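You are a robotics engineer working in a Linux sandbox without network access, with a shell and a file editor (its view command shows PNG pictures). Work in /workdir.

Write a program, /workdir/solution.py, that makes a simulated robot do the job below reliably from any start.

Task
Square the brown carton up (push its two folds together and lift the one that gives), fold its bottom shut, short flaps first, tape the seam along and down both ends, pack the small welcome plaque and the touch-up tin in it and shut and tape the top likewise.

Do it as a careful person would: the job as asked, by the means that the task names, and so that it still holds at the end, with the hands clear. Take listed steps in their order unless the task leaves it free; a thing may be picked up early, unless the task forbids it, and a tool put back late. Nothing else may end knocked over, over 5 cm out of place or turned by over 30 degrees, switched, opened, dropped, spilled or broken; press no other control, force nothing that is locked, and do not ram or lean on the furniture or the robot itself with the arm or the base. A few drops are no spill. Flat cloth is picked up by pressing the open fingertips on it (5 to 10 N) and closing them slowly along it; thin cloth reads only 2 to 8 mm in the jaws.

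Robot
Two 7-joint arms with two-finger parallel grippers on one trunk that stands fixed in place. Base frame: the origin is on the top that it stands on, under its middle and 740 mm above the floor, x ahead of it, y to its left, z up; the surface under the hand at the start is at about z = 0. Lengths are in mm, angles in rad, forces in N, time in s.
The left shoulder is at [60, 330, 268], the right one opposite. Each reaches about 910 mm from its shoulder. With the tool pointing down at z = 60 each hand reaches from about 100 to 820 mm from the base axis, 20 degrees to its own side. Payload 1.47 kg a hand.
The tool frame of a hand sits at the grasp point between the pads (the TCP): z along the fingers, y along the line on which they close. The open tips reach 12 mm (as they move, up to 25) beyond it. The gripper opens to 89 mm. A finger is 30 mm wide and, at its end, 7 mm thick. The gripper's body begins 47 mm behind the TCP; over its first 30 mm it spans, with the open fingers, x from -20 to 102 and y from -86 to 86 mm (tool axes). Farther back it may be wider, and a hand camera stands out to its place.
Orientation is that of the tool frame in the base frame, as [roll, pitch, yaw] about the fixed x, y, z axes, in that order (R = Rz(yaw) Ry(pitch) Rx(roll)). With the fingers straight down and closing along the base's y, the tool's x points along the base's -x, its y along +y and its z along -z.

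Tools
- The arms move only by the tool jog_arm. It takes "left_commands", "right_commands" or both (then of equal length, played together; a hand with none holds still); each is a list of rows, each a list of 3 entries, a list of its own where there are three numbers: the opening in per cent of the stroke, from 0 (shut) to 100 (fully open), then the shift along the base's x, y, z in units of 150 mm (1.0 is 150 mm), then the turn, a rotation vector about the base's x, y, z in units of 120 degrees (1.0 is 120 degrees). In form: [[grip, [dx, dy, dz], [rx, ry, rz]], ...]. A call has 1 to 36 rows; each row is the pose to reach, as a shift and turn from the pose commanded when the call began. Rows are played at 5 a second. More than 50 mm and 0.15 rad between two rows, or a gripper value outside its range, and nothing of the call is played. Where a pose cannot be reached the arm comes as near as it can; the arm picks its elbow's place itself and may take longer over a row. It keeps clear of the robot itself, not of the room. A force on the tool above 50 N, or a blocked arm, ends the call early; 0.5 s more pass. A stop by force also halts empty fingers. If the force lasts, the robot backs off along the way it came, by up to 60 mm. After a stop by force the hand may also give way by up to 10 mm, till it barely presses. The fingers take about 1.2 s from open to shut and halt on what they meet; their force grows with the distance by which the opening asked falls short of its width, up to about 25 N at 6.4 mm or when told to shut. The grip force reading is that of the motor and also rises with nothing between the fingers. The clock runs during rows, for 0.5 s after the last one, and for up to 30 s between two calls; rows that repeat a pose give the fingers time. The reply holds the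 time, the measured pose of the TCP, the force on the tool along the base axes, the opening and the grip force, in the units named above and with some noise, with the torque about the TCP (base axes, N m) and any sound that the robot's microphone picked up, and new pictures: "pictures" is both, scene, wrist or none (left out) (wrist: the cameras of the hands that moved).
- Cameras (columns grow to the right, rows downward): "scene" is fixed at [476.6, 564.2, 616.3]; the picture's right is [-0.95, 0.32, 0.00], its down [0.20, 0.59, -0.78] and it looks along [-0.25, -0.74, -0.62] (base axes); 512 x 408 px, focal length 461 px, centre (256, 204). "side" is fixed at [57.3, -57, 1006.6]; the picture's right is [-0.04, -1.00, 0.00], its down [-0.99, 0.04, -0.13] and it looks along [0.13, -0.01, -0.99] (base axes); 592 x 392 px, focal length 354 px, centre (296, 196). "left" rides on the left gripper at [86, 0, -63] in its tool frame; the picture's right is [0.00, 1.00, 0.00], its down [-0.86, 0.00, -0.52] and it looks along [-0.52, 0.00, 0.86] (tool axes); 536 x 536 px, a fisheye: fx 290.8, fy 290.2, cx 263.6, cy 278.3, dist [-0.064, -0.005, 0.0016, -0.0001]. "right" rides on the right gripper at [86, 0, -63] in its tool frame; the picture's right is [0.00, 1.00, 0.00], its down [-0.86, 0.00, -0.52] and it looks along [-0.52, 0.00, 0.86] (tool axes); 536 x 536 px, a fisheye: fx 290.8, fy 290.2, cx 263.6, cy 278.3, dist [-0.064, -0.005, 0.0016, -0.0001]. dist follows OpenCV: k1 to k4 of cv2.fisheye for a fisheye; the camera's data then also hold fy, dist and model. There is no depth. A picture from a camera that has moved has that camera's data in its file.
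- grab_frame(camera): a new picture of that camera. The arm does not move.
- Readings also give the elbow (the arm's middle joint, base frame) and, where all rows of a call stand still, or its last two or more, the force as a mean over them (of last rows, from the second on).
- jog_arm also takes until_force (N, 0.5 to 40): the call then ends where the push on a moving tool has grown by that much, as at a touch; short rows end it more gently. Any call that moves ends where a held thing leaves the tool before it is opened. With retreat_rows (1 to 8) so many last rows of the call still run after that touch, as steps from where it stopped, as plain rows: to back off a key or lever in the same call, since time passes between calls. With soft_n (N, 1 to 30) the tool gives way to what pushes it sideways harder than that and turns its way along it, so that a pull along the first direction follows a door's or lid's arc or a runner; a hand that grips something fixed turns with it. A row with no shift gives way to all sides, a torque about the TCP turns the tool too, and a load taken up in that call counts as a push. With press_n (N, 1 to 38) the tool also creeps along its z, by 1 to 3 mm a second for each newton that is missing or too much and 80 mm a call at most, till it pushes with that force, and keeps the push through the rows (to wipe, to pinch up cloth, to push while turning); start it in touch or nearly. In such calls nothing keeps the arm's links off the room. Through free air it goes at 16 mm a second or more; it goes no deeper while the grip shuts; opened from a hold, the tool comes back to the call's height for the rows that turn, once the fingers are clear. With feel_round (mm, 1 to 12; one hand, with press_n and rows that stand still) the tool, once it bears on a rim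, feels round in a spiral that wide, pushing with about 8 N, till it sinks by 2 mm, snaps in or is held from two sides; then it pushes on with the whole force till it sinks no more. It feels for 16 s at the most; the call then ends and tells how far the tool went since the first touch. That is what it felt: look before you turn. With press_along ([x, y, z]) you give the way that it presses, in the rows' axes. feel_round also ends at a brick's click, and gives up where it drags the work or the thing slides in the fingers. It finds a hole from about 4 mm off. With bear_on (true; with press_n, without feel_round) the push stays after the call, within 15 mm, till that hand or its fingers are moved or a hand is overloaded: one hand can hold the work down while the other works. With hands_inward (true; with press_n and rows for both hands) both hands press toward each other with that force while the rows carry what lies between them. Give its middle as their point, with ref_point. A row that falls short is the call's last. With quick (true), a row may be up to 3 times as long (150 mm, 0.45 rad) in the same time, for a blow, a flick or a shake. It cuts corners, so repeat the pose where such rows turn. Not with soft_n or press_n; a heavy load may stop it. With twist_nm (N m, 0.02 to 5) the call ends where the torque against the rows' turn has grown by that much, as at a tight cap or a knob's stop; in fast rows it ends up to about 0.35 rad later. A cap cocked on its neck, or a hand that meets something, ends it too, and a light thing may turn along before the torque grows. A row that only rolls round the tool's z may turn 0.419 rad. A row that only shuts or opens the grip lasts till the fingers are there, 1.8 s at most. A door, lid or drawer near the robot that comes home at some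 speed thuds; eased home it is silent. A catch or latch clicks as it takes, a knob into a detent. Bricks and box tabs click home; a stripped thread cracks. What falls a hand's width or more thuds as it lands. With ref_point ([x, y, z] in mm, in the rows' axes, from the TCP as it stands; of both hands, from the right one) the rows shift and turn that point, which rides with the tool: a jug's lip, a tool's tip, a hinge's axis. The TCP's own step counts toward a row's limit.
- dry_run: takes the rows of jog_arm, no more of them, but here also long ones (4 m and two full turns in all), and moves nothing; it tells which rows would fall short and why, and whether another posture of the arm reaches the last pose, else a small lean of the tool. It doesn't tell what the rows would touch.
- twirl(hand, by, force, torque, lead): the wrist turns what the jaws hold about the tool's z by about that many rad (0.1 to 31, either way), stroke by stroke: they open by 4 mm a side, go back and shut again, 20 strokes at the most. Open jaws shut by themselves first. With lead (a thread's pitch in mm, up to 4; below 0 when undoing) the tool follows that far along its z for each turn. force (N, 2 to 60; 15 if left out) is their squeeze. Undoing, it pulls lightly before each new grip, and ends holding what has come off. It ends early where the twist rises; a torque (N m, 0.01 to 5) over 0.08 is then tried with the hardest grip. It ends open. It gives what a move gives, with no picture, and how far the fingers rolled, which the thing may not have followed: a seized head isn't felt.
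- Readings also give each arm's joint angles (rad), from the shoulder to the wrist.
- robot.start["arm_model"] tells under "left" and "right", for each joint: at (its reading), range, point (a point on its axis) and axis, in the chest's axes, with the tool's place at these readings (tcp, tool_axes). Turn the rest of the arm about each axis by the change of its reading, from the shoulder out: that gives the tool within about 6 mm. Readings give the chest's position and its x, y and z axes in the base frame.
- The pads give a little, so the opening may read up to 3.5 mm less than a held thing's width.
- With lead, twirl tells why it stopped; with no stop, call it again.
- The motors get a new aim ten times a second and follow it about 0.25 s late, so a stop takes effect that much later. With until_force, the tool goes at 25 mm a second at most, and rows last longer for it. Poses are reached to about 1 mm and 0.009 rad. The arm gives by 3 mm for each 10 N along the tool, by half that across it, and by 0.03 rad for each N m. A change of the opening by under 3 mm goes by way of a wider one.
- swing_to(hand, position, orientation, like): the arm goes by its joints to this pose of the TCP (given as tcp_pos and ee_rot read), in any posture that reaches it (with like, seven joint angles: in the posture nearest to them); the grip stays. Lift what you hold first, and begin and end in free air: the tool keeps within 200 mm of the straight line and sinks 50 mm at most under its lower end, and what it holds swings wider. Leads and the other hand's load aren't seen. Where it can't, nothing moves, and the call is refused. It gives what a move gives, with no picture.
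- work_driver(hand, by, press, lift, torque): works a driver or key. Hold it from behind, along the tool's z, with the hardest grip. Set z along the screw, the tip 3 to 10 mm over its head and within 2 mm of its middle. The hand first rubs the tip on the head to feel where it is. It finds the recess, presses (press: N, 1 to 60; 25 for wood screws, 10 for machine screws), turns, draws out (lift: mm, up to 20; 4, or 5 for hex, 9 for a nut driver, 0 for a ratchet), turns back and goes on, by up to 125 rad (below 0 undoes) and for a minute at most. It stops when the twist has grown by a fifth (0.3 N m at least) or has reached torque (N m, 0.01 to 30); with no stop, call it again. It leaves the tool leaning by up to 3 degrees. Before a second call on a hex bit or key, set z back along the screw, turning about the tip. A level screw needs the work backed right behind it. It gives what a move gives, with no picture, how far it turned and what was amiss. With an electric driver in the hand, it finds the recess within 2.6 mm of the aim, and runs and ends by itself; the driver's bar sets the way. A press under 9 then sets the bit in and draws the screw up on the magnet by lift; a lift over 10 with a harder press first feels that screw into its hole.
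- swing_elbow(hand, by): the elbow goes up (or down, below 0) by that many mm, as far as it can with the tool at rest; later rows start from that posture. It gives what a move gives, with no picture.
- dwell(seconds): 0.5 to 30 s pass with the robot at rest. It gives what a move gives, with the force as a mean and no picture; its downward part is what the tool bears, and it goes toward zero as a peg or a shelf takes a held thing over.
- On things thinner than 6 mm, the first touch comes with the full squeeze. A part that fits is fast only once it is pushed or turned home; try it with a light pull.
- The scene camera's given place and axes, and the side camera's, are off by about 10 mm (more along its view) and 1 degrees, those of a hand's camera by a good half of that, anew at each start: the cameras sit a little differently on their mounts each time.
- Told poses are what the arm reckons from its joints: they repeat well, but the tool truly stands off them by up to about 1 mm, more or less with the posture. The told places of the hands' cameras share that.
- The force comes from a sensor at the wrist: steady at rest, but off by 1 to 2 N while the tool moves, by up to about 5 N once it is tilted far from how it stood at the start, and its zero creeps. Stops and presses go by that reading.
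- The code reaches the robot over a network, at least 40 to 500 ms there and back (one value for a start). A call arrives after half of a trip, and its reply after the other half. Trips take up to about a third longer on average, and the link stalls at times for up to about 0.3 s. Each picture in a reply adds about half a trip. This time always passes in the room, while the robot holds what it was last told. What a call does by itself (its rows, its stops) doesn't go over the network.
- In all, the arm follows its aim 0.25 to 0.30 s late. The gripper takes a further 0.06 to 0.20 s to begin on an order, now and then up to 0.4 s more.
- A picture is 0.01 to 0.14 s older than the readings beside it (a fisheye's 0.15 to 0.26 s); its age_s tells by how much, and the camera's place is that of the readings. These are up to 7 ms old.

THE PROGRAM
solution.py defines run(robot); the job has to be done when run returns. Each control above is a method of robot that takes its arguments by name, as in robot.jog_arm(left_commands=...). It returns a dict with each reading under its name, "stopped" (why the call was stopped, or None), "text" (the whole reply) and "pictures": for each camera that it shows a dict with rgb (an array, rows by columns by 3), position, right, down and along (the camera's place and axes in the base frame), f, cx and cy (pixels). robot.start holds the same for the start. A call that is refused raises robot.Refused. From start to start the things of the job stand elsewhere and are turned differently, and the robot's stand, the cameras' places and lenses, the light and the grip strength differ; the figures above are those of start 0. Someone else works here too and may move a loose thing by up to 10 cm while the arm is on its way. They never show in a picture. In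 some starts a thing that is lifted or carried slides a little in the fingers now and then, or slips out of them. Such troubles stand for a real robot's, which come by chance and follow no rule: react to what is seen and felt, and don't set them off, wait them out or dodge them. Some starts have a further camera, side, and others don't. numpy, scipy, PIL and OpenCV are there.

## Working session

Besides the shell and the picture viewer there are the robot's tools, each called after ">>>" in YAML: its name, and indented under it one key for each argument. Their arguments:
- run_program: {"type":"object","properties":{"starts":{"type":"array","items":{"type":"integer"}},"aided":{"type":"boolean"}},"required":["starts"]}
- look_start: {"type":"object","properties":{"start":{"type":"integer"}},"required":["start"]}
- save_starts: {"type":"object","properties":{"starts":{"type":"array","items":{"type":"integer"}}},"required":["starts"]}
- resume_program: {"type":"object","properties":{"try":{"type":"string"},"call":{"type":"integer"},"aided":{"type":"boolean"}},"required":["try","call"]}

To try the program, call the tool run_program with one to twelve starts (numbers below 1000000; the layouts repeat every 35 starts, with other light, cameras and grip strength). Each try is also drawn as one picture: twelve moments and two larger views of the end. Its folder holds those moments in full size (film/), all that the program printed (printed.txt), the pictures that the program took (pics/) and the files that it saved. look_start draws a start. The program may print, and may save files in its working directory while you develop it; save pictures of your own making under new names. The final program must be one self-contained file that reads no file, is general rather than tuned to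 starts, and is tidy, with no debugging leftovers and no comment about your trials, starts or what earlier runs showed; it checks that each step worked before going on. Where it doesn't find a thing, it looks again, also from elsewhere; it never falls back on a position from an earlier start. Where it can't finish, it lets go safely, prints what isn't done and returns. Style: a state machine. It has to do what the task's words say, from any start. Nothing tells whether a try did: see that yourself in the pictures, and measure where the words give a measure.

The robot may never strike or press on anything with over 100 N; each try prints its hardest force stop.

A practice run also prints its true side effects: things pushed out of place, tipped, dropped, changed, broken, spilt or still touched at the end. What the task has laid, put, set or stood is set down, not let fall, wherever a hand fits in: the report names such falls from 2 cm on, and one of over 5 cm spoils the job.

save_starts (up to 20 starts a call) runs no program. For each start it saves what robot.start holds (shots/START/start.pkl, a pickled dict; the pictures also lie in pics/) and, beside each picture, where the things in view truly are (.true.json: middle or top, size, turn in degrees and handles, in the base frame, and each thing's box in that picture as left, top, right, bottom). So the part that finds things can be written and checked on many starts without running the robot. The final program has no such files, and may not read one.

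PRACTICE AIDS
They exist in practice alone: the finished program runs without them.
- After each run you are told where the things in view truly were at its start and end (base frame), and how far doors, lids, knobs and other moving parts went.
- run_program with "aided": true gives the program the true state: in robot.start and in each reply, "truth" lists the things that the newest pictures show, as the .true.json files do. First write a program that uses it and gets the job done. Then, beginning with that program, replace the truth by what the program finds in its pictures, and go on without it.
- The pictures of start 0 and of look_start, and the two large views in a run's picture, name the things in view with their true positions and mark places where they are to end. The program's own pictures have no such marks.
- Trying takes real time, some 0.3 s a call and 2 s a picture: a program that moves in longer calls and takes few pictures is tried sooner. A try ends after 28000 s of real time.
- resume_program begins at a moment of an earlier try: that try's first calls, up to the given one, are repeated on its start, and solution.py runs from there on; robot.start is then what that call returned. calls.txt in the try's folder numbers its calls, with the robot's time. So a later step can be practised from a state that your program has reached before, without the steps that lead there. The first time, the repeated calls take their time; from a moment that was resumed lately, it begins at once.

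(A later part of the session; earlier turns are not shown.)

>>> run_program:
  starts: [1132,1133,1134,1135,1136,1137,1138,1139,1140,1141,1142,1143]
  aided: true

```text
start 1132: the program ran to its end; ended at 892 s after 489 calls; force stops 0; side effects: none; picture: runs/072_start1132/film.png
truly, at the start (base frame, mm): brown carton middle [148.0, -137.0, 2.0], turned -90.0 degrees; small welcome plaque middle [299.0, 84.0, 10.0], turned 153.0 degrees; brown carton inside top [103.0, -137.0, 89.0], turned -90.0 degrees; touch-up tin middle [141.0, 149.0, 23.0], turned -99.0 degrees; carton leaflet middle [488.0, -222.0, 133.0], turned -90.0 degrees; brown carton back top flap middle [242.0, -307.0, 12.0], turned to 0.0 degrees (shut 90.0, open 0.0); brown carton left top flap middle [238.0, -102.0, 9.0], turned to 0.0 degrees (shut 90.0, open 0.0); brown carton back wall middle [148.0, -307.0, 12.0], turned to 178.0 degrees (shut 90.0, open 0.0); brown carton front top flap middle [242.0, -137.0, 2.0], turned to 0.0 degrees (shut 90.0, open 0.0); red tape gun middle [168.0, -582.0, 29.0], turned 0.0 degrees; brown carton left wall middle [148.0, -102.0, 9.0], turned to 2.0 degrees (shut 90.0, open 0.0)
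truly, at the end (base frame, mm): brown carton middle [293.0, -41.0, 52.0], turned -92.0 degrees; small welcome plaque middle [151.0, -28.0, 17.0], turned 88.0 degrees; brown carton inside top [207.0, -38.0, 8.0], turned -92.0 degrees; touch-up tin middle [210.0, -46.0, 27.0], turned -50.0 degrees; brown carton right top flap middle [204.0, -116.0, 99.0], turned to 89.9 degrees (shut 90.0, open 0.0); brown carton front top flap middle [250.0, -39.0, 103.0], turned to 89.9 degrees (shut 90.0, open 0.0); brown carton left top flap middle [209.0, 41.0, 99.0], turned to 89.9 degrees (shut 90.0, open 0.0); brown carton back top flap middle [163.0, -36.0, 103.0], turned to 90.1 degrees (shut 90.0, open 0.0); brown carton right wall middle [202.0, -160.0, 52.0], turned to 89.9 degrees (shut 90.0, open 0.0); brown carton left wall middle [211.0, 84.0, 52.0], turned to 89.9 degrees (shut 90.0, open 0.0); brown carton back wall middle [120.0, -35.0, 52.0], turned to 90.1 degrees (shut 90.0, open 0.0); carton leaflet middle [488.0, -222.0, 133.0], turned -90.0 degrees; brown carton left bottom flap middle [209.0, 41.0, 5.0], turned to 89.8 degrees (shut 90.0, open 0.0); brown carton front bottom flap middle [250.0, -39.0, 2.0], turned to 90.0 degrees (shut 90.0, open 0.0); brown carton back bottom flap middle [163.0, -36.0, 2.0], turned to 90.0 degrees (shut 90.0, open 0.0)
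truly, parts that move: brown carton back top flap turns from 90 (shut) to 0 (open) degrees: 0 at the start, 0 to 90.3 on the way, 90.1 at the end; brown carton left top flap turns from 90 (shut) to 0 (open) degrees: 0 at the start, 0 to 136.2 on the way, 89.9 at the end; brown carton back wall turns from 90 (shut) to 0 (open) degrees: 178 at the start, 71 to 178 on the way, 90.1 at the end; brown carton front top flap turns from 90 (shut) to 0 (open) degrees: 0 at the start, -0.1 to 90.3 on the way, 89.9 at the end; brown carton left wall turns from 90 (shut) to 0 (open) degrees: 2 at the start, 2 to 109 on the way, 89.9 at the end; brown carton left bottom flap turns from 90 (shut) to 0 (open) degrees: 0 at the start, 0 to 143 on the way, 89.8 at the end; brown carton front bottom flap turns from 90 (shut) to 0 (open) degrees: 0 at the start, -1.5 to 90.3 on the way, 90 at the end; brown carton back bottom flap turns from 90 (shut) to 0 (open) degrees: 0 at the start, -2 to 90.3 on the way, 90 at the end
clear_bench (bottom): the fingers do not get round the tin
clear_bench (bottom): the left arm finds no way to [ 87. 146. 144.]
The carton is packed and taped.

start 1133: the program ran to its end; ended at 883 s after 477 calls; force stops 0; side effects: none; picture: runs/072_start1133/film.png
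truly, at the start (base frame, mm): brown carton middle [141.0, -143.0, 2.0], turned -77.0 degrees; small welcome plaque middle [232.0, 139.0, 10.0], turned -98.0 degrees; brown carton inside top [97.0, -153.0, 89.0], turned -77.0 degrees; touch-up tin middle [125.0, 137.0, 23.0], turned -21.0 degrees; carton leaflet middle [495.0, -140.0, 133.0], turned -89.0 degrees; brown carton back top flap middle [269.0, -289.0, 12.0], turned to 0.0 degrees (shut 90.0, open 0.0); red tape gun middle [189.0, -538.0, 29.0], turned 21.0 degrees; brown carton back wall middle [178.0, -309.0, 12.0], turned to 178.0 degrees (shut 90.0, open 0.0); brown carton left top flap middle [221.0, -89.0, 9.0], turned to 0.0 degrees (shut 90.0, open 0.0); brown carton front top flap middle [232.0, -123.0, 2.0], turned to 0.0 degrees (shut 90.0, open 0.0); brown carton back bottom flap middle [86.0, -329.0, 12.0], turned to 0.0 degrees (shut 90.0, open 0.0)
truly, at the end (base frame, mm): brown carton middle [292.0, -42.0, 52.0], turned -92.0 degrees; small welcome plaque middle [151.0, -29.0, 17.0], turned -92.0 degrees; brown carton inside top [206.0, -38.0, 8.0], turned -92.0 degrees; touch-up tin middle [210.0, -48.0, 27.0], turned -24.0 degrees; brown carton right top flap middle [202.0, -117.0, 99.0], turned to 89.9 degrees (shut 90.0, open 0.0); brown carton front top flap middle [249.0, -40.0, 103.0], turned to 89.8 degrees (shut 90.0, open 0.0); brown carton left top flap middle [208.0, 40.0, 99.0], turned to 89.9 degrees (shut 90.0, open 0.0); brown carton back top flap middle [162.0, -37.0, 103.0], turned to 90.1 degrees (shut 90.0, open 0.0); brown carton right wall middle [201.0, -160.0, 52.0], turned to 89.9 degrees (shut 90.0, open 0.0); brown carton left wall middle [210.0, 83.0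, 52.0], turned to 89.9 degrees (shut 90.0, open 0.0); carton leaflet middle [495.0, -140.0, 133.0], turned -89.0 degrees; brown carton back wall middle [119.0, -35.0, 52.0], turned to 90.1 degrees (shut 90.0, open 0.0); brown carton left bottom flap middle [208.0, 40.0, 5.0], turned to 89.8 degrees (shut 90.0, open 0.0); brown carton front bottom flap middle [249.0, -40.0, 2.0], turned to 90.0 degrees (shut 90.0, open 0.0); brown carton back bottom flap middle [162.0, -37.0, 2.0], turned to 90.0 degrees (shut 90.0, open 0.0)
truly, parts that move: brown carton back top flap turns from 90 (shut) to 0 (open) degrees: 0 at the start, 0 to 90.3 on the way, 90.1 at the end; brown carton back wall turns from 90 (shut) to 0 (open) degrees: 178 at the start, 70.8 to 178 on the way, 90.1 at the end; brown carton left top flap turns from 90 (shut) to 0 (open) degrees: 0 at the start, 0 to 135 on the way, 89.9 at the end; brown carton front top flap turns from 90 (shut) to 0 (open) degrees: 0 at the start, 0 to 90.3 on the way, 89.8 at the end; brown carton back bottom flap turns from 90 (shut) to 0 (open) degrees: 0 at the start, -2.5 to 90.3 on the way, 90 at the end; brown carton left wall turns from 90 (shut) to 0 (open) degrees: 2 at the start, 2 to 109.2 on the way, 89.9 at the end; brown carton left bottom flap turns from 90 (shut) to 0 (open) degrees: 0 at the start, 0 to 141.7 on the way, 89.8 at the end; brown carton front bottom flap turns from 90 (shut) to 0 (open) degrees: 0 at the start, -1.5 to 90.3 on the way, 90 at the end
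The carton is packed and taped.

start 1134: the program ran to its end; ended at 1021 s after 480 calls; force stops 0; side effects: none; picture: runs/072_start1134/film.png
truly, at the start (base frame, mm): brown carton middle [195.0, -87.0, 2.0], turned -80.0 degrees; small welcome plaque middle [187.0, 219.0, 10.0], turned 165.0 degrees; brown carton inside top [151.0, -94.0, 89.0], turned -80.0 degrees; touch-up tin middle [153.0, 96.0, 23.0], turned 12.0 degrees; carton leaflet middle [509.0, -139.0, 133.0], turned -78.0 degrees; brown carton back top flap middle [316.0, -238.0, 12.0], turned to 0.0 degrees (shut 90.0, open 0.0); brown carton left top flap middle [278.0, -37.0, 9.0], turned to 0.0 degrees (shut 90.0, open 0.0); brown carton front top flap middle [287.0, -71.0, 2.0], turned to 0.0 degrees (shut 90.0, open 0.0); brown carton back wall middle [224.0, -254.0, 12.0], turned to 178.0 degrees (shut 90.0, open 0.0); brown carton left wall middle [189.0, -52.0, 9.0], turned to 2.0 degrees (shut 90.0, open 0.0); brown carton back bottom flap middle [131.0, -270.0, 12.0], turned to 0.0 degrees (shut 90.0, open 0.0); brown carton left bottom flap middle [100.0, -68.0, 9.0], turned to 0.0 degrees (shut 90.0, open 0.0)
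truly, at the end (base frame, mm): brown carton middle [292.0, -42.0, 52.0], turned -92.0 degrees; small welcome plaque middle [151.0, -29.0, 17.0], turned 87.0 degrees; brown carton inside top [205.0, -39.0, 8.0], turned -92.0 degrees; touch-up tin middle [209.0, -49.0, 27.0], turned 55.0 degrees; brown carton right top flap middle [202.0, -118.0, 99.0], turned to 89.9 degrees (shut 90.0, open 0.0); brown carton front top flap middle [248.0, -41.0, 103.0], turned to 89.8 degrees (shut 90.0, open 0.0); brown carton left top flap middle [207.0, 40.0, 99.0], turned to 89.9 degrees (shut 90.0, open 0.0); brown carton back top flap middle [161.0, -37.0, 103.0], turned to 90.2 degrees (shut 90.0, open 0.0); brown carton right wall middle [200.0, -161.0, 52.0], turned to 90.0 degrees (shut 90.0, open 0.0); brown carton left wall middle [209.0, 83.0, 52.0], turned to 90.0 degrees (shut 90.0, open 0.0); brown carton back wall middle [118.0, -36.0, 52.0], turned to 90.0 degrees (shut 90.0, open 0.0); carton leaflet middle [509.0, -139.0, 133.0], turned -78.0 degrees; brown carton left bottom flap middle [207.0, 40.0, 5.0], turned to 89.8 degrees (shut 90.0, open 0.0); brown carton front bottom flap middle [248.0, -41.0, 2.0], turned to 90.0 degrees (shut 90.0, open 0.0); brown carton back bottom flap middle [161.0, -37.0, 2.0], turned to 90.0 degrees (shut 90.0, open 0.0)
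truly, parts that move: brown carton back top flap turns from 90 (shut) to 0 (open) degrees: 0 at the start, 0 to 90.3 on the way, 90.2 at the end; brown carton left top flap turns from 90 (shut) to 0 (open) degrees: 0 at the start, 0 to 135.3 on the way, 89.9 at the end; brown carton front top flap turns from 90 (shut) to 0 (open) degrees: 0 at the start, -0.2 to 90.3 on the way, 89.8 at the end; brown carton back wall turns from 90 (shut) to 0 (open) degrees: 178 at the start, 70.9 to 178 on the way, 90 at the end; brown carton left wall turns from 90 (shut) to 0 (open) degrees: 2 at the start, 2 to 109.1 on the way, 90 at the end; brown carton back bottom flap turns from 90 (shut) to 0 (open) degrees: 0 at the start, -1.4 to 90.3 on the way, 90 at the end; brown carton left bottom flap turns from 90 (shut) to 0 (open) degrees: 0 at the start, 0 to 140.2 on the way, 89.8 at the end; brown carton front bottom flap turns from 90 (shut) to 0 (open) degrees: 0 at the start, -1.5 to 90.3 on the way, 90 at the end
The carton is packed and taped.

start 1135: the program ran to its end; ended at 897 s after 484 calls; force stops 0; side effects: none; picture: runs/072_start1135/film.png
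truly, at the start (base frame, mm): brown carton middle [211.0, -180.0, 2.0], turned -95.0 degrees; small welcome plaque middle [204.0, 142.0, 10.0], turned 97.0 degrees; brown carton inside top [167.0, -176.0, 89.0], turned -95.0 degrees; touch-up tin middle [321.0, 81.0, 23.0], turned -29.0 degrees; carton leaflet middle [470.0, -235.0, 133.0], turned -99.0 degrees; brown carton back top flap middle [291.0, -357.0, 12.0], turned to 0.0 degrees (shut 90.0, open 0.0); brown carton left top flap middle [304.0, -152.0, 9.0], turned to 0.0 degrees (shut 90.0, open 0.0); red tape gun middle [184.0, -608.0, 29.0], turned 12.0 degrees; brown carton back wall middle [197.0, -349.0, 12.0], turned to 178.0 degrees (shut 90.0, open 0.0); brown carton front top flap middle [305.0, -187.0, 2.0], turned to 0.0 degrees (shut 90.0, open 0.0); brown carton left wall middle [214.0, -145.0, 9.0], turned to 2.0 degrees (shut 90.0, open 0.0); brown carton back bottom flap middle [104.0, -341.0, 12.0], turned to 0.0 degrees (shut 90.0, open 0.0)
truly, at the end (base frame, mm): brown carton middle [293.0, -40.0, 52.0], turned -92.0 degrees; small welcome plaque middle [152.0, -28.0, 17.0], turned 88.0 degrees; brown carton inside top [206.0, -37.0, 8.0], turned -92.0 degrees; touch-up tin middle [211.0, -47.0, 27.0], turned -31.0 degrees; brown carton right top flap middle [203.0, -115.0, 99.0], turned to 89.8 degrees (shut 90.0, open 0.0); brown carton front top flap middle [250.0, -38.0, 103.0], turned to 89.9 degrees (shut 90.0, open 0.0); brown carton left top flap middle [209.0, 42.0, 99.0], turned to 89.8 degrees (shut 90.0, open 0.0); brown carton back top flap middle [162.0, -35.0, 103.0], turned to 90.1 degrees (shut 90.0, open 0.0); brown carton right wall middle [201.0, -158.0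, 52.0], turned to 90.0 degrees (shut 90.0, open 0.0); brown carton left wall middle [210.0, 85.0, 52.0], turned to 90.0 degrees (shut 90.0, open 0.0); carton leaflet middle [470.0, -235.0, 133.0], turned -99.0 degrees; brown carton back wall middle [119.0, -33.0, 52.0], turned to 90.0 degrees (shut 90.0, open 0.0); brown carton left bottom flap middle [209.0, 42.0, 5.0], turned to 89.8 degrees (shut 90.0, open 0.0); brown carton front bottom flap middle [250.0, -38.0, 2.0], turned to 90.0 degrees (shut 90.0, open 0.0); brown carton back bottom flap middle [162.0, -35.0, 2.0], turned to 90.0 degrees (shut 90.0, open 0.0)
truly, parts that move: brown carton back top flap turns from 90 (shut) to 0 (open) degrees: 0 at the start, 0 to 90.3 on the way, 90.1 at the end; brown carton left top flap turns from 90 (shut) to 0 (open) degrees: 0 at the start, -0.1 to 135.5 on the way, 89.8 at the end; brown carton back wall turns from 90 (shut) to 0 (open) degrees: 178 at the start, 70.9 to 178 on the way, 90 at the end; brown carton front top flap turns from 90 (shut) to 0 (open) degrees: 0 at the start, -0.1 to 90.3 on the way, 89.9 at the end; brown carton left wall turns from 90 (shut) to 0 (open) degrees: 2 at the start, 2 to 109.1 on the way, 90 at the end; brown carton back bottom flap turns from 90 (shut) to 0 (open) degrees: 0 at the start, -2.7 to 90.3 on the way, 90 at the end; brown carton left bottom flap turns from 90 (shut) to 0 (open) degrees: 0 at the start, 0 to 143.8 on the way, 89.8 at the end; brown carton front bottom flap turns from 90 (shut) to 0 (open) degrees: 0 at the start, -1.5 to 90.3 on the way, 90 at the end
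The carton is packed and taped.

start 1136: the program ran to its end; ended at 659 s after 359 calls; force stops 0; side effects: none; picture: runs/072_start1136/film.png
truly, at the start (base frame, mm): brown carton middle [136.0, 77.0, 2.0], turned 76.0 degrees; small welcome plaque middle [243.0, -167.0, 10.0], turned 5.0 degrees; brown carton inside top [179.0, 66.0, 89.0], turned 76.0 degrees; touch-up tin middle [72.0, -166.0, 23.0], turned -110.0 degrees; brown carton back bottom flap middle [267.0, 220.0, 12.0], turned to 0.0 degrees (shut 90.0, open 0.0); brown carton right bottom flap middle [271.0, 255.0, 5.0], turned to -0.0 degrees (shut 90.0, open 0.0); brown carton back wall middle [176.0, 242.0, 12.0], turned to 178.0 degrees (shut 90.0, open 0.0); brown carton front bottom flap middle [227.0, 54.0, 2.0], turned to 0.0 degrees (shut 90.0, open 0.0); brown carton right wall middle [184.0, 276.0, 5.0], turned to 2.0 degrees (shut 90.0, open 0.0); brown carton left bottom flap middle [215.0, 21.0, 9.0], turned to 0.0 degrees (shut 90.0, open 0.0)
truly, at the end (base frame, mm): brown carton middle [286.0, -32.0, 137.0], turned 88.0 degrees; small welcome plaque middle [-256.0, -280.0, 10.0], turned -180.0 degrees; brown carton inside top [199.0, -29.0, 181.0], turned 88.0 degrees; touch-up tin middle [-165.0, -200.0, 23.0], turned 70.0 degrees; brown carton left bottom flap middle [196.0, -107.0, 183.0], turned to 89.7 degrees (shut 90.0, open 0.0); brown carton front bottom flap middle [243.0, -30.0, 187.0], turned to 89.8 degrees (shut 90.0, open 0.0); brown carton right bottom flap middle [202.0, 50.0, 183.0], turned to 89.7 degrees (shut 90.0, open 0.0); brown carton back bottom flap middle [155.0, -27.0, 187.0], turned to 90.0 degrees (shut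 90.0, open 0.0); brown carton left wall middle [194.0, -151.0, 137.0], turned to 90.0 degrees (shut 90.0, open 0.0); brown carton right wall middle [204.0, 93.0, 137.0], turned to 90.0 degrees (shut 90.0, open 0.0); brown carton back wall middle [112.0, -26.0, 137.0], turned to 90.0 degrees (shut 90.0, open 0.0); brown carton left top flap middle [194.0, -151.0, 47.0], turned to 0.0 degrees (shut 90.0, open 0.0); brown carton right top flap middle [204.0, 92.0, 47.0], turned to 0.8 degrees (shut 90.0, open 0.0); brown carton front top flap middle [285.0, -32.0, 43.0], turned to 0.5 degrees (shut 90.0, open 0.0); brown carton back top flap middle [113.0, -26.0, 43.0], turned to 1.4 degrees (shut 90.0, open 0.0); red tape gun middle [187.0, 336.0, 29.0], turned -93.0 degrees
truly, parts that move: brown carton back bottom flap turns from 90 (shut) to 0 (open) degrees: 0 at the start, -1.5 to 90.3 on the way, 90 at the end; brown carton right bottom flap turns from 90 (shut) to 0 (open) degrees: -0 at the start, -0 to 146.1 on the way, 89.7 at the end; brown carton back wall turns from 90 (shut) to 0 (open) degrees: 178 at the start, 71.2 to 178 on the way, 90 at the end; brown carton front bottom flap turns from 90 (shut) to 0 (open) degrees: 0 at the start, -1.5 to 90.3 on the way, 89.8 at the end; brown carton right wall turns from 90 (shut) to 0 (open) degrees: 2 at the start, 2 to 108.8 on the way, 90 at the end; brown carton left bottom flap turns from 90 (shut) to 0 (open) degrees: 0 at the start, 0 to 147.8 on the way, 89.7 at the end; brown carton left wall turns from 90 (shut) to 0 (open) degrees: 2 at the start, 2 to 108.8 on the way, 90 at the end; brown carton back top flap turns from 90 (shut) to 0 (open) degrees: 0 at the start, -0.3 to 2.5 on the way, 1.4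 at the end
tape (bottom): the gun is not seen in the hand
tape (bottom): the left hand cannot move the tape gun
tape (bottom): the left hand cannot move the tape gun
tape (bottom): the left hand cannot move the tape gun
tape (bottom): the left hand cannot move the tape gun
tape (bottom): the left hand cannot move the tape gun
Not done: tape the bottom, pack the plaque, pack the tin, fold the top shut, tape the top

start 1137: the program ran to its end; ended at 1010 s after 504 calls; force stops 0; side effects: none; picture: runs/072_start1137/film.png
truly, at the start (base frame, mm): brown carton middle [137.0, -80.0, 2.0], turned -101.0 degrees; small welcome plaque middle [323.0, 241.0, 10.0], turned 96.0 degrees; brown carton inside top [94.0, -72.0, 89.0], turned -101.0 degrees; touch-up tin middle [153.0, 192.0, 23.0], turned -140.0 degrees; carton leaflet middle [577.0, -84.0, 133.0], turned -86.0 degrees; brown carton front top flap middle [230.0, -98.0, 2.0], turned to 0.0 degrees (shut 90.0, open 0.0); brown carton left top flap middle [232.0, -63.0, 9.0], turned to 0.0 degrees (shut 90.0, open 0.0); brown carton back top flap middle [198.0, -265.0, 12.0], turned to 0.0 degrees (shut 90.0, open 0.0); brown carton left wall middle [144.0, -46.0, 9.0], turned to 2.0 degrees (shut 90.0, open 0.0); brown carton back wall middle [105.0, -247.0, 12.0], turned to 178.0 degrees (shut 90.0, open 0.0)
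truly, at the end (base frame, mm): brown carton middle [291.0, -42.0, 52.0], turned -92.0 degrees; small welcome plaque middle [149.0, -30.0, 17.0], turned 88.0 degrees; brown carton inside top [204.0, -38.0, 8.0], turned -92.0 degrees; touch-up tin middle [207.0, -49.0, 27.0], turned -98.0 degrees; brown carton right top flap middle [202.0, -117.0, 99.0], turned to 89.9 degrees (shut 90.0, open 0.0); brown carton front top flap middle [248.0, -40.0, 103.0], turned to 89.8 degrees (shut 90.0, open 0.0); brown carton left top flap middle [207.0, 40.0, 99.0], turned to 89.9 degrees (shut 90.0, open 0.0); brown carton back top flap middle [161.0, -37.0, 103.0], turned to 90.2 degrees (shut 90.0, open 0.0); brown carton right wall middle [200.0, -160.0, 52.0], turned to 90.0 degrees (shut 90.0, open 0.0); brown carton left wall middle [209.0, 83.0, 52.0], turned to 90.0 degrees (shut 90.0, open 0.0); brown carton back wall middle [118.0, -35.0, 52.0], turned to 90.0 degrees (shut 90.0, open 0.0); brown carton left bottom flap middle [207.0, 40.0, 5.0], turned to 89.8 degrees (shut 90.0, open 0.0); brown carton front bottom flap middle [248.0, -40.0, 2.0], turned to 90.0 degrees (shut 90.0, open 0.0); brown carton back bottom flap middle [161.0, -37.0, 2.0], turned to 90.0 degrees (shut 90.0, open 0.0); carton leaflet middle [577.0, -84.0, 133.0], turned -86.0 degrees
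truly, parts that move: brown carton front top flap turns from 90 (shut) to 0 (open) degrees: 0 at the start, -0.4 to 90.3 on the way, 89.8 at the end; brown carton left top flap turns from 90 (shut) to 0 (open) degrees: 0 at the start, 0 to 136.7 on the way, 89.9 at the end; brown carton back top flap turns from 90 (shut) to 0 (open) degrees: 0 at the start, 0 to 90.3 on the way, 90.2 at the end; brown carton left wall turns from 90 (shut) to 0 (open) degrees: 2 at the start, 2 to 109.4 on the way, 90 at the end; brown carton back wall turns from 90 (shut) to 0 (open) degrees: 178 at the start, 70.6 to 178 on the way, 90 at the end; brown carton back bottom flap turns from 90 (shut) to 0 (open) degrees: 0 at the start, -2.3 to 90.3 on the way, 90 at the end; brown carton front bottom flap turns from 90 (shut) to 0 (open) degrees: 0 at the start, -1.5 to 90.3 on the way, 90 at the end; brown carton left bottom flap turns from 90 (shut) to 0 (open) degrees: 0 at the start, 0 to 145.8 on the way, 89.8 at the end
The carton is packed and taped.

start 1138: the program ran to its end; ended at 468 s after 235 calls; force stops 0; side effects: none; picture: runs/072_start1138/film.png
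truly, at the start (base frame, mm): brown carton middle [148.0, -137.0, 2.0], turned -90.0 degrees; small welcome plaque middle [236.0, 69.0, 10.0], turned 180.0 degrees; brown carton inside top [103.0, -137.0, 89.0], turned -90.0 degrees; touch-up tin middle [318.0, 187.0, 23.0], turned 70.0 degrees; carton leaflet middle [488.0, -222.0, 133.0], turned -90.0 degrees; brown carton back top flap middle [242.0, -307.0, 12.0], turned to 0.0 degrees (shut 90.0, open 0.0); brown carton back wall middle [148.0, -307.0, 12.0], turned to 178.0 degrees (shut 90.0, open 0.0); brown carton front top flap middle [242.0, -137.0, 2.0], turned to 0.0 degrees (shut 90.0, open 0.0); brown carton left top flap middle [238.0, -102.0, 9.0], turned to 0.0 degrees (shut 90.0, open 0.0); brown carton left wall middle [148.0, -102.0, 9.0], turned to 2.0 degrees (shut 90.0, open 0.0); brown carton back bottom flap middle [54.0, -307.0, 12.0], turned to 0.0 degrees (shut 90.0, open 0.0)
truly, at the end (base frame, mm): brown carton middle [120.0, -19.0, 137.0], turned -94.0 degrees; small welcome plaque middle [458.0, 305.0, 10.0], turned -180.0 degrees; brown carton inside top [207.0, -25.0, 181.0], turned -94.0 degrees; touch-up tin middle [395.0, 212.0, 23.0], turned 115.0 degrees; red tape gun middle [262.0, -474.0, 49.0], turned 122.0 degrees; brown carton left bottom flap middle [212.0, 53.0, 185.0], turned to 87.6 degrees (shut 90.0, open 0.0); brown carton left wall middle [215.0, 96.0, 137.0], turned to 89.7 degrees (shut 90.0, open 0.0); brown carton back bottom flap middle [260.0, -29.0, 214.0], turned to 51.8 degrees (shut 90.0, open 0.0); brown carton back wall middle [294.0, -32.0, 137.0], turned to 90.3 degrees (shut 90.0, open 0.0); brown carton front bottom flap middle [154.0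, -21.0, 214.0], turned to 51.6 degrees (shut 90.0, open 0.0); brown carton right wall middle [199.0, -147.0, 137.0], turned to 89.7 degrees (shut 90.0, open 0.0); brown carton left top flap middle [215.0, 96.0, 47.0], turned to 0.0 degrees (shut 90.0, open 0.0); carton leaflet middle [488.0, -222.0, 133.0], turned -90.0 degrees; brown carton right top flap middle [199.0, -147.0, 47.0], turned to 0.0 degrees (shut 90.0, open 0.0); brown carton right bottom flap middle [202.0, -104.0, 185.0], turned to 87.6 degrees (shut 90.0, open 0.0); brown carton back top flap middle [293.0, -31.0, 43.0], turned to 1.3 degrees (shut 90.0, open 0.0)
truly, parts that move: brown carton back top flap turns from 90 (shut) to 0 (open) degrees: 0 at the start, -0.2 to 1.8 on the way, 1.3 at the end; brown carton back wall turns from 90 (shut) to 0 (open) degrees: 178 at the start, 70.8 to 178 on the way, 90.3 at the end; brown carton front top flap turns from 90 (shut) to 0 (open) degrees: 0 at the start, -0.1 to 2.2 on the way, 0.4 at the end; brown carton left top flap turns from 90 (shut) to 0 (open) degrees: 0 at the start, 0 to 0 on the way, 0 at the end; brown carton left wall turns from 90 (shut) to 0 (open) degrees: 2 at the start, 2 to 109.2 on the way, 89.7 at the end; brown carton back bottom flap turns from 90 (shut) to 0 (open) degrees: 0 at the start, -2.8 to 90.3 on the way, 51.8 at the end; brown carton left bottom flap turns from 90 (shut) to 0 (open) degrees: 0 at the start, 0 to 141.4 on the way, 87.6 at the end; brown carton front bottom flap turns from 90 (shut) to 0 (open) degrees: 0 at the start, -1.5 to 90.3 on the way, 51.6 at the end
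tack (bottom): the right arm was stopped on its way
right_gun (bottom): the right arm finds no way to [ 347. -497.  146.]
right_gun (bottom): the right arm finds no way to [ 347. -497.  146.]
right_gun (bottom): the right arm finds no way to [ 347. -497.  146.]
right_gun (bottom): the right arm finds no way to [ 347. -497.  146.]
right_gun (bottom): the right arm finds no way to [ 347. -497.  146.]
right_gun (bottom): the right arm finds no way to [ 347. -497.  146.]
Not done: tape the bottom, pack the plaque, pack the tin, fold the top shut, tape the top

start 1139: the program ran to its end; ended at 877 s after 478 calls; force stops 0; side effects: none; picture: runs/072_start1139/film.png
truly, at the start (base frame, mm): brown carton middle [148.0, -87.0, 2.0], turned -90.0 degrees; small welcome plaque middle [232.0, 215.0, 10.0], turned -119.0 degrees; brown carton inside top [103.0, -87.0, 89.0], turned -90.0 degrees; touch-up tin middle [106.0, 235.0, 23.0], turned -158.0 degrees; carton leaflet middle [488.0, -172.0, 133.0], turned -90.0 degrees; brown carton front top flap middle [242.0, -87.0, 2.0], turned to 0.0 degrees (shut 90.0, open 0.0); brown carton left top flap middle [238.0, -52.0, 9.0], turned to 0.0 degrees (shut 90.0, open 0.0); brown carton back top flap middle [242.0, -257.0, 12.0], turned to 0.0 degrees (shut 90.0, open 0.0); brown carton left wall middle [148.0, -52.0, 9.0], turned to 2.0 degrees (shut 90.0, open 0.0); brown carton back wall middle [148.0, -257.0, 12.0], turned to 178.0 degrees (shut 90.0, open 0.0)
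truly, at the end (base frame, mm): brown carton middle [291.0, -42.0, 52.0], turned -92.0 degrees; small welcome plaque middle [149.0, -27.0, 17.0], turned 88.0 degrees; brown carton inside top [204.0, -39.0, 8.0], turned -92.0 degrees; touch-up tin middle [209.0, -47.0, 27.0], turned -115.0 degrees; brown carton right top flap middle [201.0, -117.0, 99.0], turned to 90.0 degrees (shut 90.0, open 0.0); brown carton front top flap middle [248.0, -40.0, 103.0], turned to 89.8 degrees (shut 90.0, open 0.0); brown carton left top flap middle [207.0, 40.0, 99.0], turned to 90.0 degrees (shut 90.0, open 0.0); brown carton back top flap middle [160.0, -37.0, 103.0], turned to 90.3 degrees (shut 90.0, open 0.0); brown carton right wall middle [200.0, -160.0, 52.0], turned to 90.0 degrees (shut 90.0, open 0.0); brown carton left wall middle [208.0, 83.0, 52.0], turned to 89.9 degrees (shut 90.0, open 0.0); carton leaflet middle [488.0, -172.0, 133.0], turned -90.0 degrees; brown carton back wall middle [117.0, -35.0, 52.0], turned to 90.0 degrees (shut 90.0, open 0.0); brown carton left bottom flap middle [207.0, 40.0, 5.0], turned to 89.8 degrees (shut 90.0, open 0.0); brown carton front bottom flap middle [248.0, -40.0, 2.0], turned to 90.0 degrees (shut 90.0, open 0.0); brown carton back bottom flap middle [160.0, -37.0, 2.0], turned to 90.0 degrees (shut 90.0, open 0.0)
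truly, parts that move: brown carton front top flap turns from 90 (shut) to 0 (open) degrees: 0 at the start, 0 to 90.3 on the way, 89.8 at the end; brown carton left top flap turns from 90 (shut) to 0 (open) degrees: 0 at the start, 0 to 136.4 on the way, 90 at the end; brown carton back top flap turns from 90 (shut) to 0 (open) degrees: 0 at the start, 0 to 90.3 on the way, 90.3 at the end; brown carton left wall turns from 90 (shut) to 0 (open) degrees: 2 at the start, 2 to 109.3 on the way, 89.9 at the end; brown carton back wall turns from 90 (shut) to 0 (open) degrees: 178 at the start, 70.7 to 178 on the way, 90 at the end; brown carton left bottom flap turns from 90 (shut) to 0 (open) degrees: 0 at the start, 0 to 145.5 on the way, 89.8 at the end; brown carton front bottom flap turns from 90 (shut) to 0 (open) degrees: 0 at the start, -0.4 to 90.3 on the way, 90 at the end; brown carton back bottom flap turns from 90 (shut) to 0 (open) degrees: 0 at the start, -1.1 to 90.3 on the way, 90 at the end
The carton is packed and taped.

start 1140: the program ran to its end; ended at 999 s after 479 calls; force stops 0; side effects: none; picture: runs/072_start1140/film.png
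truly, at the start (base frame, mm): brown carton middle [133.0, -150.0, 2.0], turned -89.0 degrees; small welcome plaque middle [242.0, 191.0, 10.0], turned -4.0 degrees; brown carton inside top [88.0, -150.0, 89.0], turned -89.0 degrees; touch-up tin middle [162.0, 83.0, 23.0], turned 153.0 degrees; carton leaflet middle [529.0, -155.0, 133.0], turned -99.0 degrees; brown carton left top flap middle [222.0, -114.0, 9.0], turned to 0.0 degrees (shut 90.0, open 0.0); brown carton back top flap middle [228.0, -319.0, 12.0], turned to 0.0 degrees (shut 90.0, open 0.0); brown carton front top flap middle [227.0, -149.0, 2.0], turned to 0.0 degrees (shut 90.0, open 0.0); brown carton back wall middle [134.0, -319.0, 12.0], turned to 178.0 degrees (shut 90.0, open 0.0); brown carton left wall middle [132.0, -114.0, 9.0], turned to 2.0 degrees (shut 90.0, open 0.0); red tape gun middle [151.0, -540.0, 29.0], turned 15.0 degrees; brown carton back bottom flap middle [40.0, -320.0, 12.0], turned to 0.0 degrees (shut 90.0, open 0.0)
truly, at the end (base frame, mm): brown carton middle [292.0, -42.0, 52.0], turned -92.0 degrees; small welcome plaque middle [150.0, -30.0, 17.0], turned -92.0 degrees; brown carton inside top [206.0, -39.0, 8.0], turned -92.0 degrees; touch-up tin middle [209.0, -48.0, 27.0], turned -164.0 degrees; brown carton right top flap middle [203.0, -117.0, 99.0], turned to 89.9 degrees (shut 90.0, open 0.0); brown carton front top flap middle [249.0, -40.0, 103.0], turned to 89.9 degrees (shut 90.0, open 0.0); brown carton left top flap middle [208.0, 40.0, 99.0], turned to 89.9 degrees (shut 90.0, open 0.0); brown carton back top flap middle [162.0, -37.0, 103.0], turned to 90.2 degrees (shut 90.0, open 0.0); brown carton right wall middle [201.0, -160.0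, 52.0], turned to 90.0 degrees (shut 90.0, open 0.0); brown carton left wall middle [210.0, 83.0, 52.0], turned to 90.0 degrees (shut 90.0, open 0.0); brown carton back wall middle [119.0, -35.0, 52.0], turned to 90.0 degrees (shut 90.0, open 0.0); carton leaflet middle [529.0, -155.0, 133.0], turned -99.0 degrees; brown carton front bottom flap middle [249.0, -40.0, 2.0], turned to 90.0 degrees (shut 90.0, open 0.0); brown carton left bottom flap middle [208.0, 40.0, 5.0], turned to 89.8 degrees (shut 90.0, open 0.0); brown carton back bottom flap middle [162.0, -37.0, 2.0], turned to 90.0 degrees (shut 90.0, open 0.0)
truly, parts that move: brown carton left top flap turns from 90 (shut) to 0 (open) degrees: 0 at the start, 0 to 135.9 on the way, 89.9 at the end; brown carton back top flap turns from 90 (shut) to 0 (open) degrees: 0 at the start, -0.1 to 90.3 on the way, 90.2 at the end; brown carton front top flap turns from 90 (shut) to 0 (open) degrees: 0 at the start, 0 to 90.3 on the way, 89.9 at the end; brown carton back wall turns from 90 (shut) to 0 (open) degrees: 178 at the start, 70.6 to 178 on the way, 90 at the end; brown carton left wall turns from 90 (shut) to 0 (open) degrees: 2 at the start, 2 to 109.4 on the way, 90 at the end; brown carton back bottom flap turns from 90 (shut) to 0 (open) degrees: 0 at the start, -2.4 to 90.3 on the way, 90 at the end; brown carton left bottom flap turns from 90 (shut) to 0 (open) degrees: 0 at the start, 0 to 139.1 on the way, 89.8 at the end; brown carton front bottom flap turns from 90 (shut) to 0 (open) degrees: 0 at the start, -1.5 to 90.3 on the way, 90 at the end
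The carton is packed and taped.

start 1141: the program ran to its end; ended at 1002 s after 529 calls; force stops 0; side effects: none; picture: runs/072_start1141/film.png
truly, at the start (base frame, mm): brown carton middle [199.0, -173.0, 2.0], turned -105.0 degrees; small welcome plaque middle [200.0, 148.0, 10.0], turned -180.0 degrees; brown carton inside top [156.0, -161.0, 89.0], turned -105.0 degrees; touch-up tin middle [57.0, 187.0, 23.0], turned 92.0 degrees; carton leaflet middle [548.0, -173.0, 133.0], turned -97.0 degrees; brown carton back top flap middle [246.0, -361.0, 12.0], turned to 0.0 degrees (shut 90.0, open 0.0); red tape gun middle [186.0, -534.0, 29.0], turned -29.0 degrees; brown carton front top flap middle [290.0, -197.0, 2.0], turned to 0.0 degrees (shut 90.0, open 0.0); brown carton back wall middle [155.0, -337.0, 12.0], turned to 178.0 degrees (shut 90.0, open 0.0); brown carton right wall middle [146.0, -371.0, 5.0], turned to 2.0 degrees (shut 90.0, open 0.0); brown carton left top flap middle [295.0, -162.0, 9.0], turned to 0.0 degrees (shut 90.0, open 0.0); brown carton left wall middle [209.0, -139.0, 9.0], turned to 2.0 degrees (shut 90.0, open 0.0); brown carton back bottom flap middle [65.0, -313.0, 12.0], turned to 0.0 degrees (shut 90.0, open 0.0); brown carton right bottom flap middle [59.0, -348.0, 5.0], turned to -0.0 degrees (shut 90.0, open 0.0)
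truly, at the end (base frame, mm): brown carton middle [292.0, -42.0, 52.0], turned -92.0 degrees; small welcome plaque middle [151.0, -29.0, 17.0], turned 88.0 degrees; brown carton inside top [205.0, -39.0, 8.0], turned -92.0 degrees; touch-up tin middle [209.0, -49.0, 27.0], turned 90.0 degrees; brown carton right top flap middle [202.0, -117.0, 99.0], turned to 89.8 degrees (shut 90.0, open 0.0); brown carton front top flap middle [249.0, -40.0, 103.0], turned to 89.8 degrees (shut 90.0, open 0.0); brown carton left top flap middle [208.0, 40.0, 99.0], turned to 89.8 degrees (shut 90.0, open 0.0); brown carton back top flap middle [162.0, -37.0, 103.0], turned to 90.1 degrees (shut 90.0, open 0.0); brown carton right wall middle [200.0, -160.0, 52.0], turned to 90.0 degrees (shut 90.0, open 0.0); brown carton left wall middle [210.0, 83.0, 52.0], turned to 90.0 degrees (shut 90.0, open 0.0); brown carton back wall middle [118.0, -35.0, 52.0], turned to 90.0 degrees (shut 90.0, open 0.0); brown carton left bottom flap middle [208.0, 40.0, 5.0], turned to 89.7 degrees (shut 90.0, open 0.0); brown carton front bottom flap middle [249.0, -40.0, 2.0], turned to 90.0 degrees (shut 90.0, open 0.0); carton leaflet middle [548.0, -173.0, 133.0], turned -97.0 degrees; brown carton back bottom flap middle [162.0, -37.0, 2.0], turned to 90.0 degrees (shut 90.0, open 0.0)
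truly, parts that move: brown carton back top flap turns from 90 (shut) to 0 (open) degrees: 0 at the start, 0 to 90.3 on the way, 90.1 at the end; brown carton front top flap turns from 90 (shut) to 0 (open) degrees: 0 at the start, -0.4 to 90.3 on the way, 89.8 at the end; brown carton back wall turns from 90 (shut) to 0 (open) degrees: 178 at the start, 71.2 to 178 on the way, 90 at the end; brown carton right wall turns from 90 (shut) to 0 (open) degrees: 2 at the start, 2 to 108.8 on the way, 90 at the end; brown carton left top flap turns from 90 (shut) to 0 (open) degrees: 0 at the start, -0.1 to 135.6 on the way, 89.8 at the end; brown carton left wall turns from 90 (shut) to 0 (open) degrees: 2 at the start, 2 to 108.8 on the way, 90 at the end; brown carton back bottom flap turns from 90 (shut) to 0 (open) degrees: 0 at the start, -2.3 to 90.3 on the way, 90 at the end; brown carton right bottom flap turns from 90 (shut) to 0 (open) degrees: -0 at the start, -0 to 151.3 on the way, 89.7 at the end
pack_plaque (top): the fingers do not get round the plaque
The carton is packed and taped.

start 1142: the program ran to its end; ended at 963 s after 513 calls; force stops 0; side effects: none; picture: runs/072_start1142/film.png
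truly, at the start (base frame, mm): brown carton middle [150.0, -55.0, 2.0], turned -98.0 degrees; small welcome plaque middle [302.0, 194.0, 10.0], turned 167.0 degrees; brown carton inside top [106.0, -49.0, 89.0], turned -98.0 degrees; touch-up tin middle [314.0, 316.0, 23.0], turned 145.0 degrees; carton leaflet middle [565.0, -51.0, 133.0], turned -95.0 degrees; brown carton left top flap middle [244.0, -33.0, 9.0], turned to 0.0 degrees (shut 90.0, open 0.0); brown carton front top flap middle [243.0, -69.0, 2.0], turned to 0.0 degrees (shut 90.0, open 0.0); brown carton back top flap middle [219.0, -237.0, 12.0], turned to 0.0 degrees (shut 90.0, open 0.0); brown carton left wall middle [155.0, -21.0, 9.0], turned to 2.0 degrees (shut 90.0, open 0.0); brown carton back wall middle [126.0, -223.0, 12.0], turned to 178.0 degrees (shut 90.0, open 0.0); brown carton left bottom flap middle [66.0, -8.0, 9.0], turned to 0.0 degrees (shut 90.0, open 0.0); brown carton front bottom flap middle [57.0, -42.0, 2.0], turned to 0.0 degrees (shut 90.0, open 0.0); brown carton back bottom flap middle [33.0, -210.0, 12.0], turned to 0.0 degrees (shut 90.0, open 0.0)
truly, at the end (base frame, mm): brown carton middle [292.0, -42.0, 52.0], turned -92.0 degrees; small welcome plaque middle [151.0, -29.0, 17.0], turned 89.0 degrees; brown carton inside top [206.0, -39.0, 8.0], turned -92.0 degrees; touch-up tin middle [210.0, -47.0, 27.0], turned 144.0 degrees; brown carton right top flap middle [203.0, -117.0, 99.0], turned to 89.9 degrees (shut 90.0, open 0.0); brown carton front top flap middle [249.0, -40.0, 103.0], turned to 89.9 degrees (shut 90.0, open 0.0); brown carton left top flap middle [208.0, 40.0, 99.0], turned to 89.9 degrees (shut 90.0, open 0.0); brown carton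 back top flap middle [162.0, -37.0, 103.0], turned to 90.2 degrees (shut 90.0, open 0.0); brown carton right wall middle [201.0, -160.0, 52.0], turned to 89.9 degrees (shut 90.0, open 0.0); brown carton left wall middle [210.0, 83.0, 52.0], turned to 89.9 degrees (shut 90.0, open 0.0); brown carton back wall middle [119.0, -36.0, 52.0], turned to 90.1 degrees (shut 90.0, open 0.0); brown carton front bottom flap middle [249.0, -40.0, 2.0], turned to 90.0 degrees (shut 90.0, open 0.0); brown carton left bottom flap middle [208.0, 40.0, 5.0], turned to 89.8 degrees (shut 90.0, open 0.0); brown carton back bottom flap middle [162.0, -37.0, 2.0], turned to 90.0 degrees (shut 90.0, open 0.0); carton leaflet middle [565.0, -51.0, 133.0], turned -95.0 degrees
truly, parts that move: brown carton left top flap turns from 90 (shut) to 0 (open) degrees: 0 at the start, 0 to 135 on the way, 89.9 at the end; brown carton front top flap turns from 90 (shut) to 0 (open) degrees: 0 at the start, -0.1 to 90.3 on the way, 89.9 at the end; brown carton back top flap turns from 90 (shut) to 0 (open) degrees: 0 at the start, 0 to 90.3 on the way, 90.2 at the end; brown carton left wall turns from 90 (shut) to 0 (open) degrees: 2 at the start, 2 to 109 on the way, 89.9 at the end; brown carton back wall turns from 90 (shut) to 0 (open) degrees: 178 at the start, 71 to 178 on the way, 90.1 at the end; brown carton left bottom flap turns from 90 (shut) to 0 (open) degrees: 0 at the start, 0 to 143.5 on the way, 89.8 at the end; brown carton front bottom flap turns from 90 (shut) to 0 (open) degrees: 0 at the start, -1.5 to 90.3 on the way, 90 at the end; brown carton back bottom flap turns from 90 (shut) to 0 (open) degrees: 0 at the start, -2.1 to 90.3 on the way, 90 at the end
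The carton is packed and taped.

start 1143: the program ran to its end; ended at 978 s after 484 calls; force stops 0; side effects: none; picture: runs/072_start1143/film.png
truly, at the start (base frame, mm): brown carton middle [219.0, -154.0, 2.0], turned -114.0 degrees; small welcome plaque middle [312.0, 167.0, 10.0], turned 29.0 degrees; brown carton inside top [178.0, -136.0, 89.0], turned -114.0 degrees; touch-up tin middle [50.0, 187.0, 23.0], turned 103.0 degrees; carton leaflet middle [517.0, -150.0, 133.0], turned -90.0 degrees; brown carton back top flap middle [235.0, -347.0, 12.0], turned to 0.0 degrees (shut 90.0, open 0.0); brown carton front top flap middle [304.0, -192.0, 2.0], turned to 0.0 degrees (shut 90.0, open 0.0); brown carton left top flap middle [315.0, -159.0, 9.0], turned to 0.0 degrees (shut 90.0, open 0.0); brown carton back wall middle [149.0, -309.0, 12.0], turned to 178.0 degrees (shut 90.0, open 0.0); brown carton left wall middle [233.0, -122.0, 9.0], turned to 2.0 degrees (shut 90.0, open 0.0); red tape gun middle [155.0, -573.0, 29.0], turned 17.0 degrees; brown carton left bottom flap middle [151.0, -85.0, 9.0], turned to 0.0 degrees (shut 90.0, open 0.0); brown carton back bottom flap middle [64.0, -271.0, 12.0], turned to 0.0 degrees (shut 90.0, open 0.0)
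truly, at the end (base frame, mm): brown carton middle [292.0, -42.0, 52.0], turned -92.0 degrees; small welcome plaque middle [151.0, -30.0, 17.0], turned -93.0 degrees; brown carton inside top [205.0, -38.0, 8.0], turned -92.0 degrees; touch-up tin middle [209.0, -48.0, 28.0], turned 104.0 degrees; brown carton right top flap middle [203.0, -117.0, 99.0], turned to 89.9 degrees (shut 90.0, open 0.0); brown carton front top flap middle [249.0, -40.0, 103.0], turned to 89.8 degrees (shut 90.0, open 0.0); brown carton left top flap middle [208.0, 40.0, 99.0], turned to 89.9 degrees (shut 90.0, open 0.0); brown carton back top flap middle [162.0, -37.0, 103.0], turned to 90.2 degrees (shut 90.0, open 0.0); brown carton right wall middle [201.0, -160.0, 52.0], turned to 90.0 degrees (shut 90.0, open 0.0); brown carton left wall middle [210.0, 83.0, 52.0], turned to 90.0 degrees (shut 90.0, open 0.0); brown carton back wall middle [119.0, -35.0, 52.0], turned to 90.0 degrees (shut 90.0, open 0.0); carton leaflet middle [517.0, -150.0, 133.0], turned -90.0 degrees; brown carton front bottom flap middle [249.0, -40.0, 2.0], turned to 90.0 degrees (shut 90.0, open 0.0); brown carton left bottom flap middle [208.0, 40.0, 5.0], turned to 89.8 degrees (shut 90.0, open 0.0); brown carton back bottom flap middle [162.0, -37.0, 2.0], turned to 90.0 degrees (shut 90.0, open 0.0)
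truly, parts that move: brown carton back top flap turns from 90 (shut) to 0 (open) degrees: 0 at the start, 0 to 90.3 on the way, 90.2 at the end; brown carton front top flap turns from 90 (shut) to 0 (open) degrees: 0 at the start, 0 to 90.3 on the way, 89.8 at the end; brown carton left top flap turns from 90 (shut) to 0 (open) degrees: 0 at the start, 0 to 134.5 on the way, 89.9 at the end; brown carton back wall turns from 90 (shut) to 0 (open) degrees: 178 at the start, 71 to 178 on the way, 90 at the end; brown carton left wall turns from 90 (shut) to 0 (open) degrees: 2 at the start, 2 to 109 on the way, 90 at the end; brown carton left bottom flap turns from 90 (shut) to 0 (open) degrees: 0 at the start, 0 to 146 on the way, 89.8 at the end; brown carton back bottom flap turns from 90 (shut) to 0 (open) degrees: 0 at the start, -2.3 to 90.3 on the way, 90 at the end; brown carton front bottom flap turns from 90 (shut) to 0 (open) degrees: 0 at the start, -1.5 to 90.3 on the way, 90 at the end
The carton is packed and taped.
```

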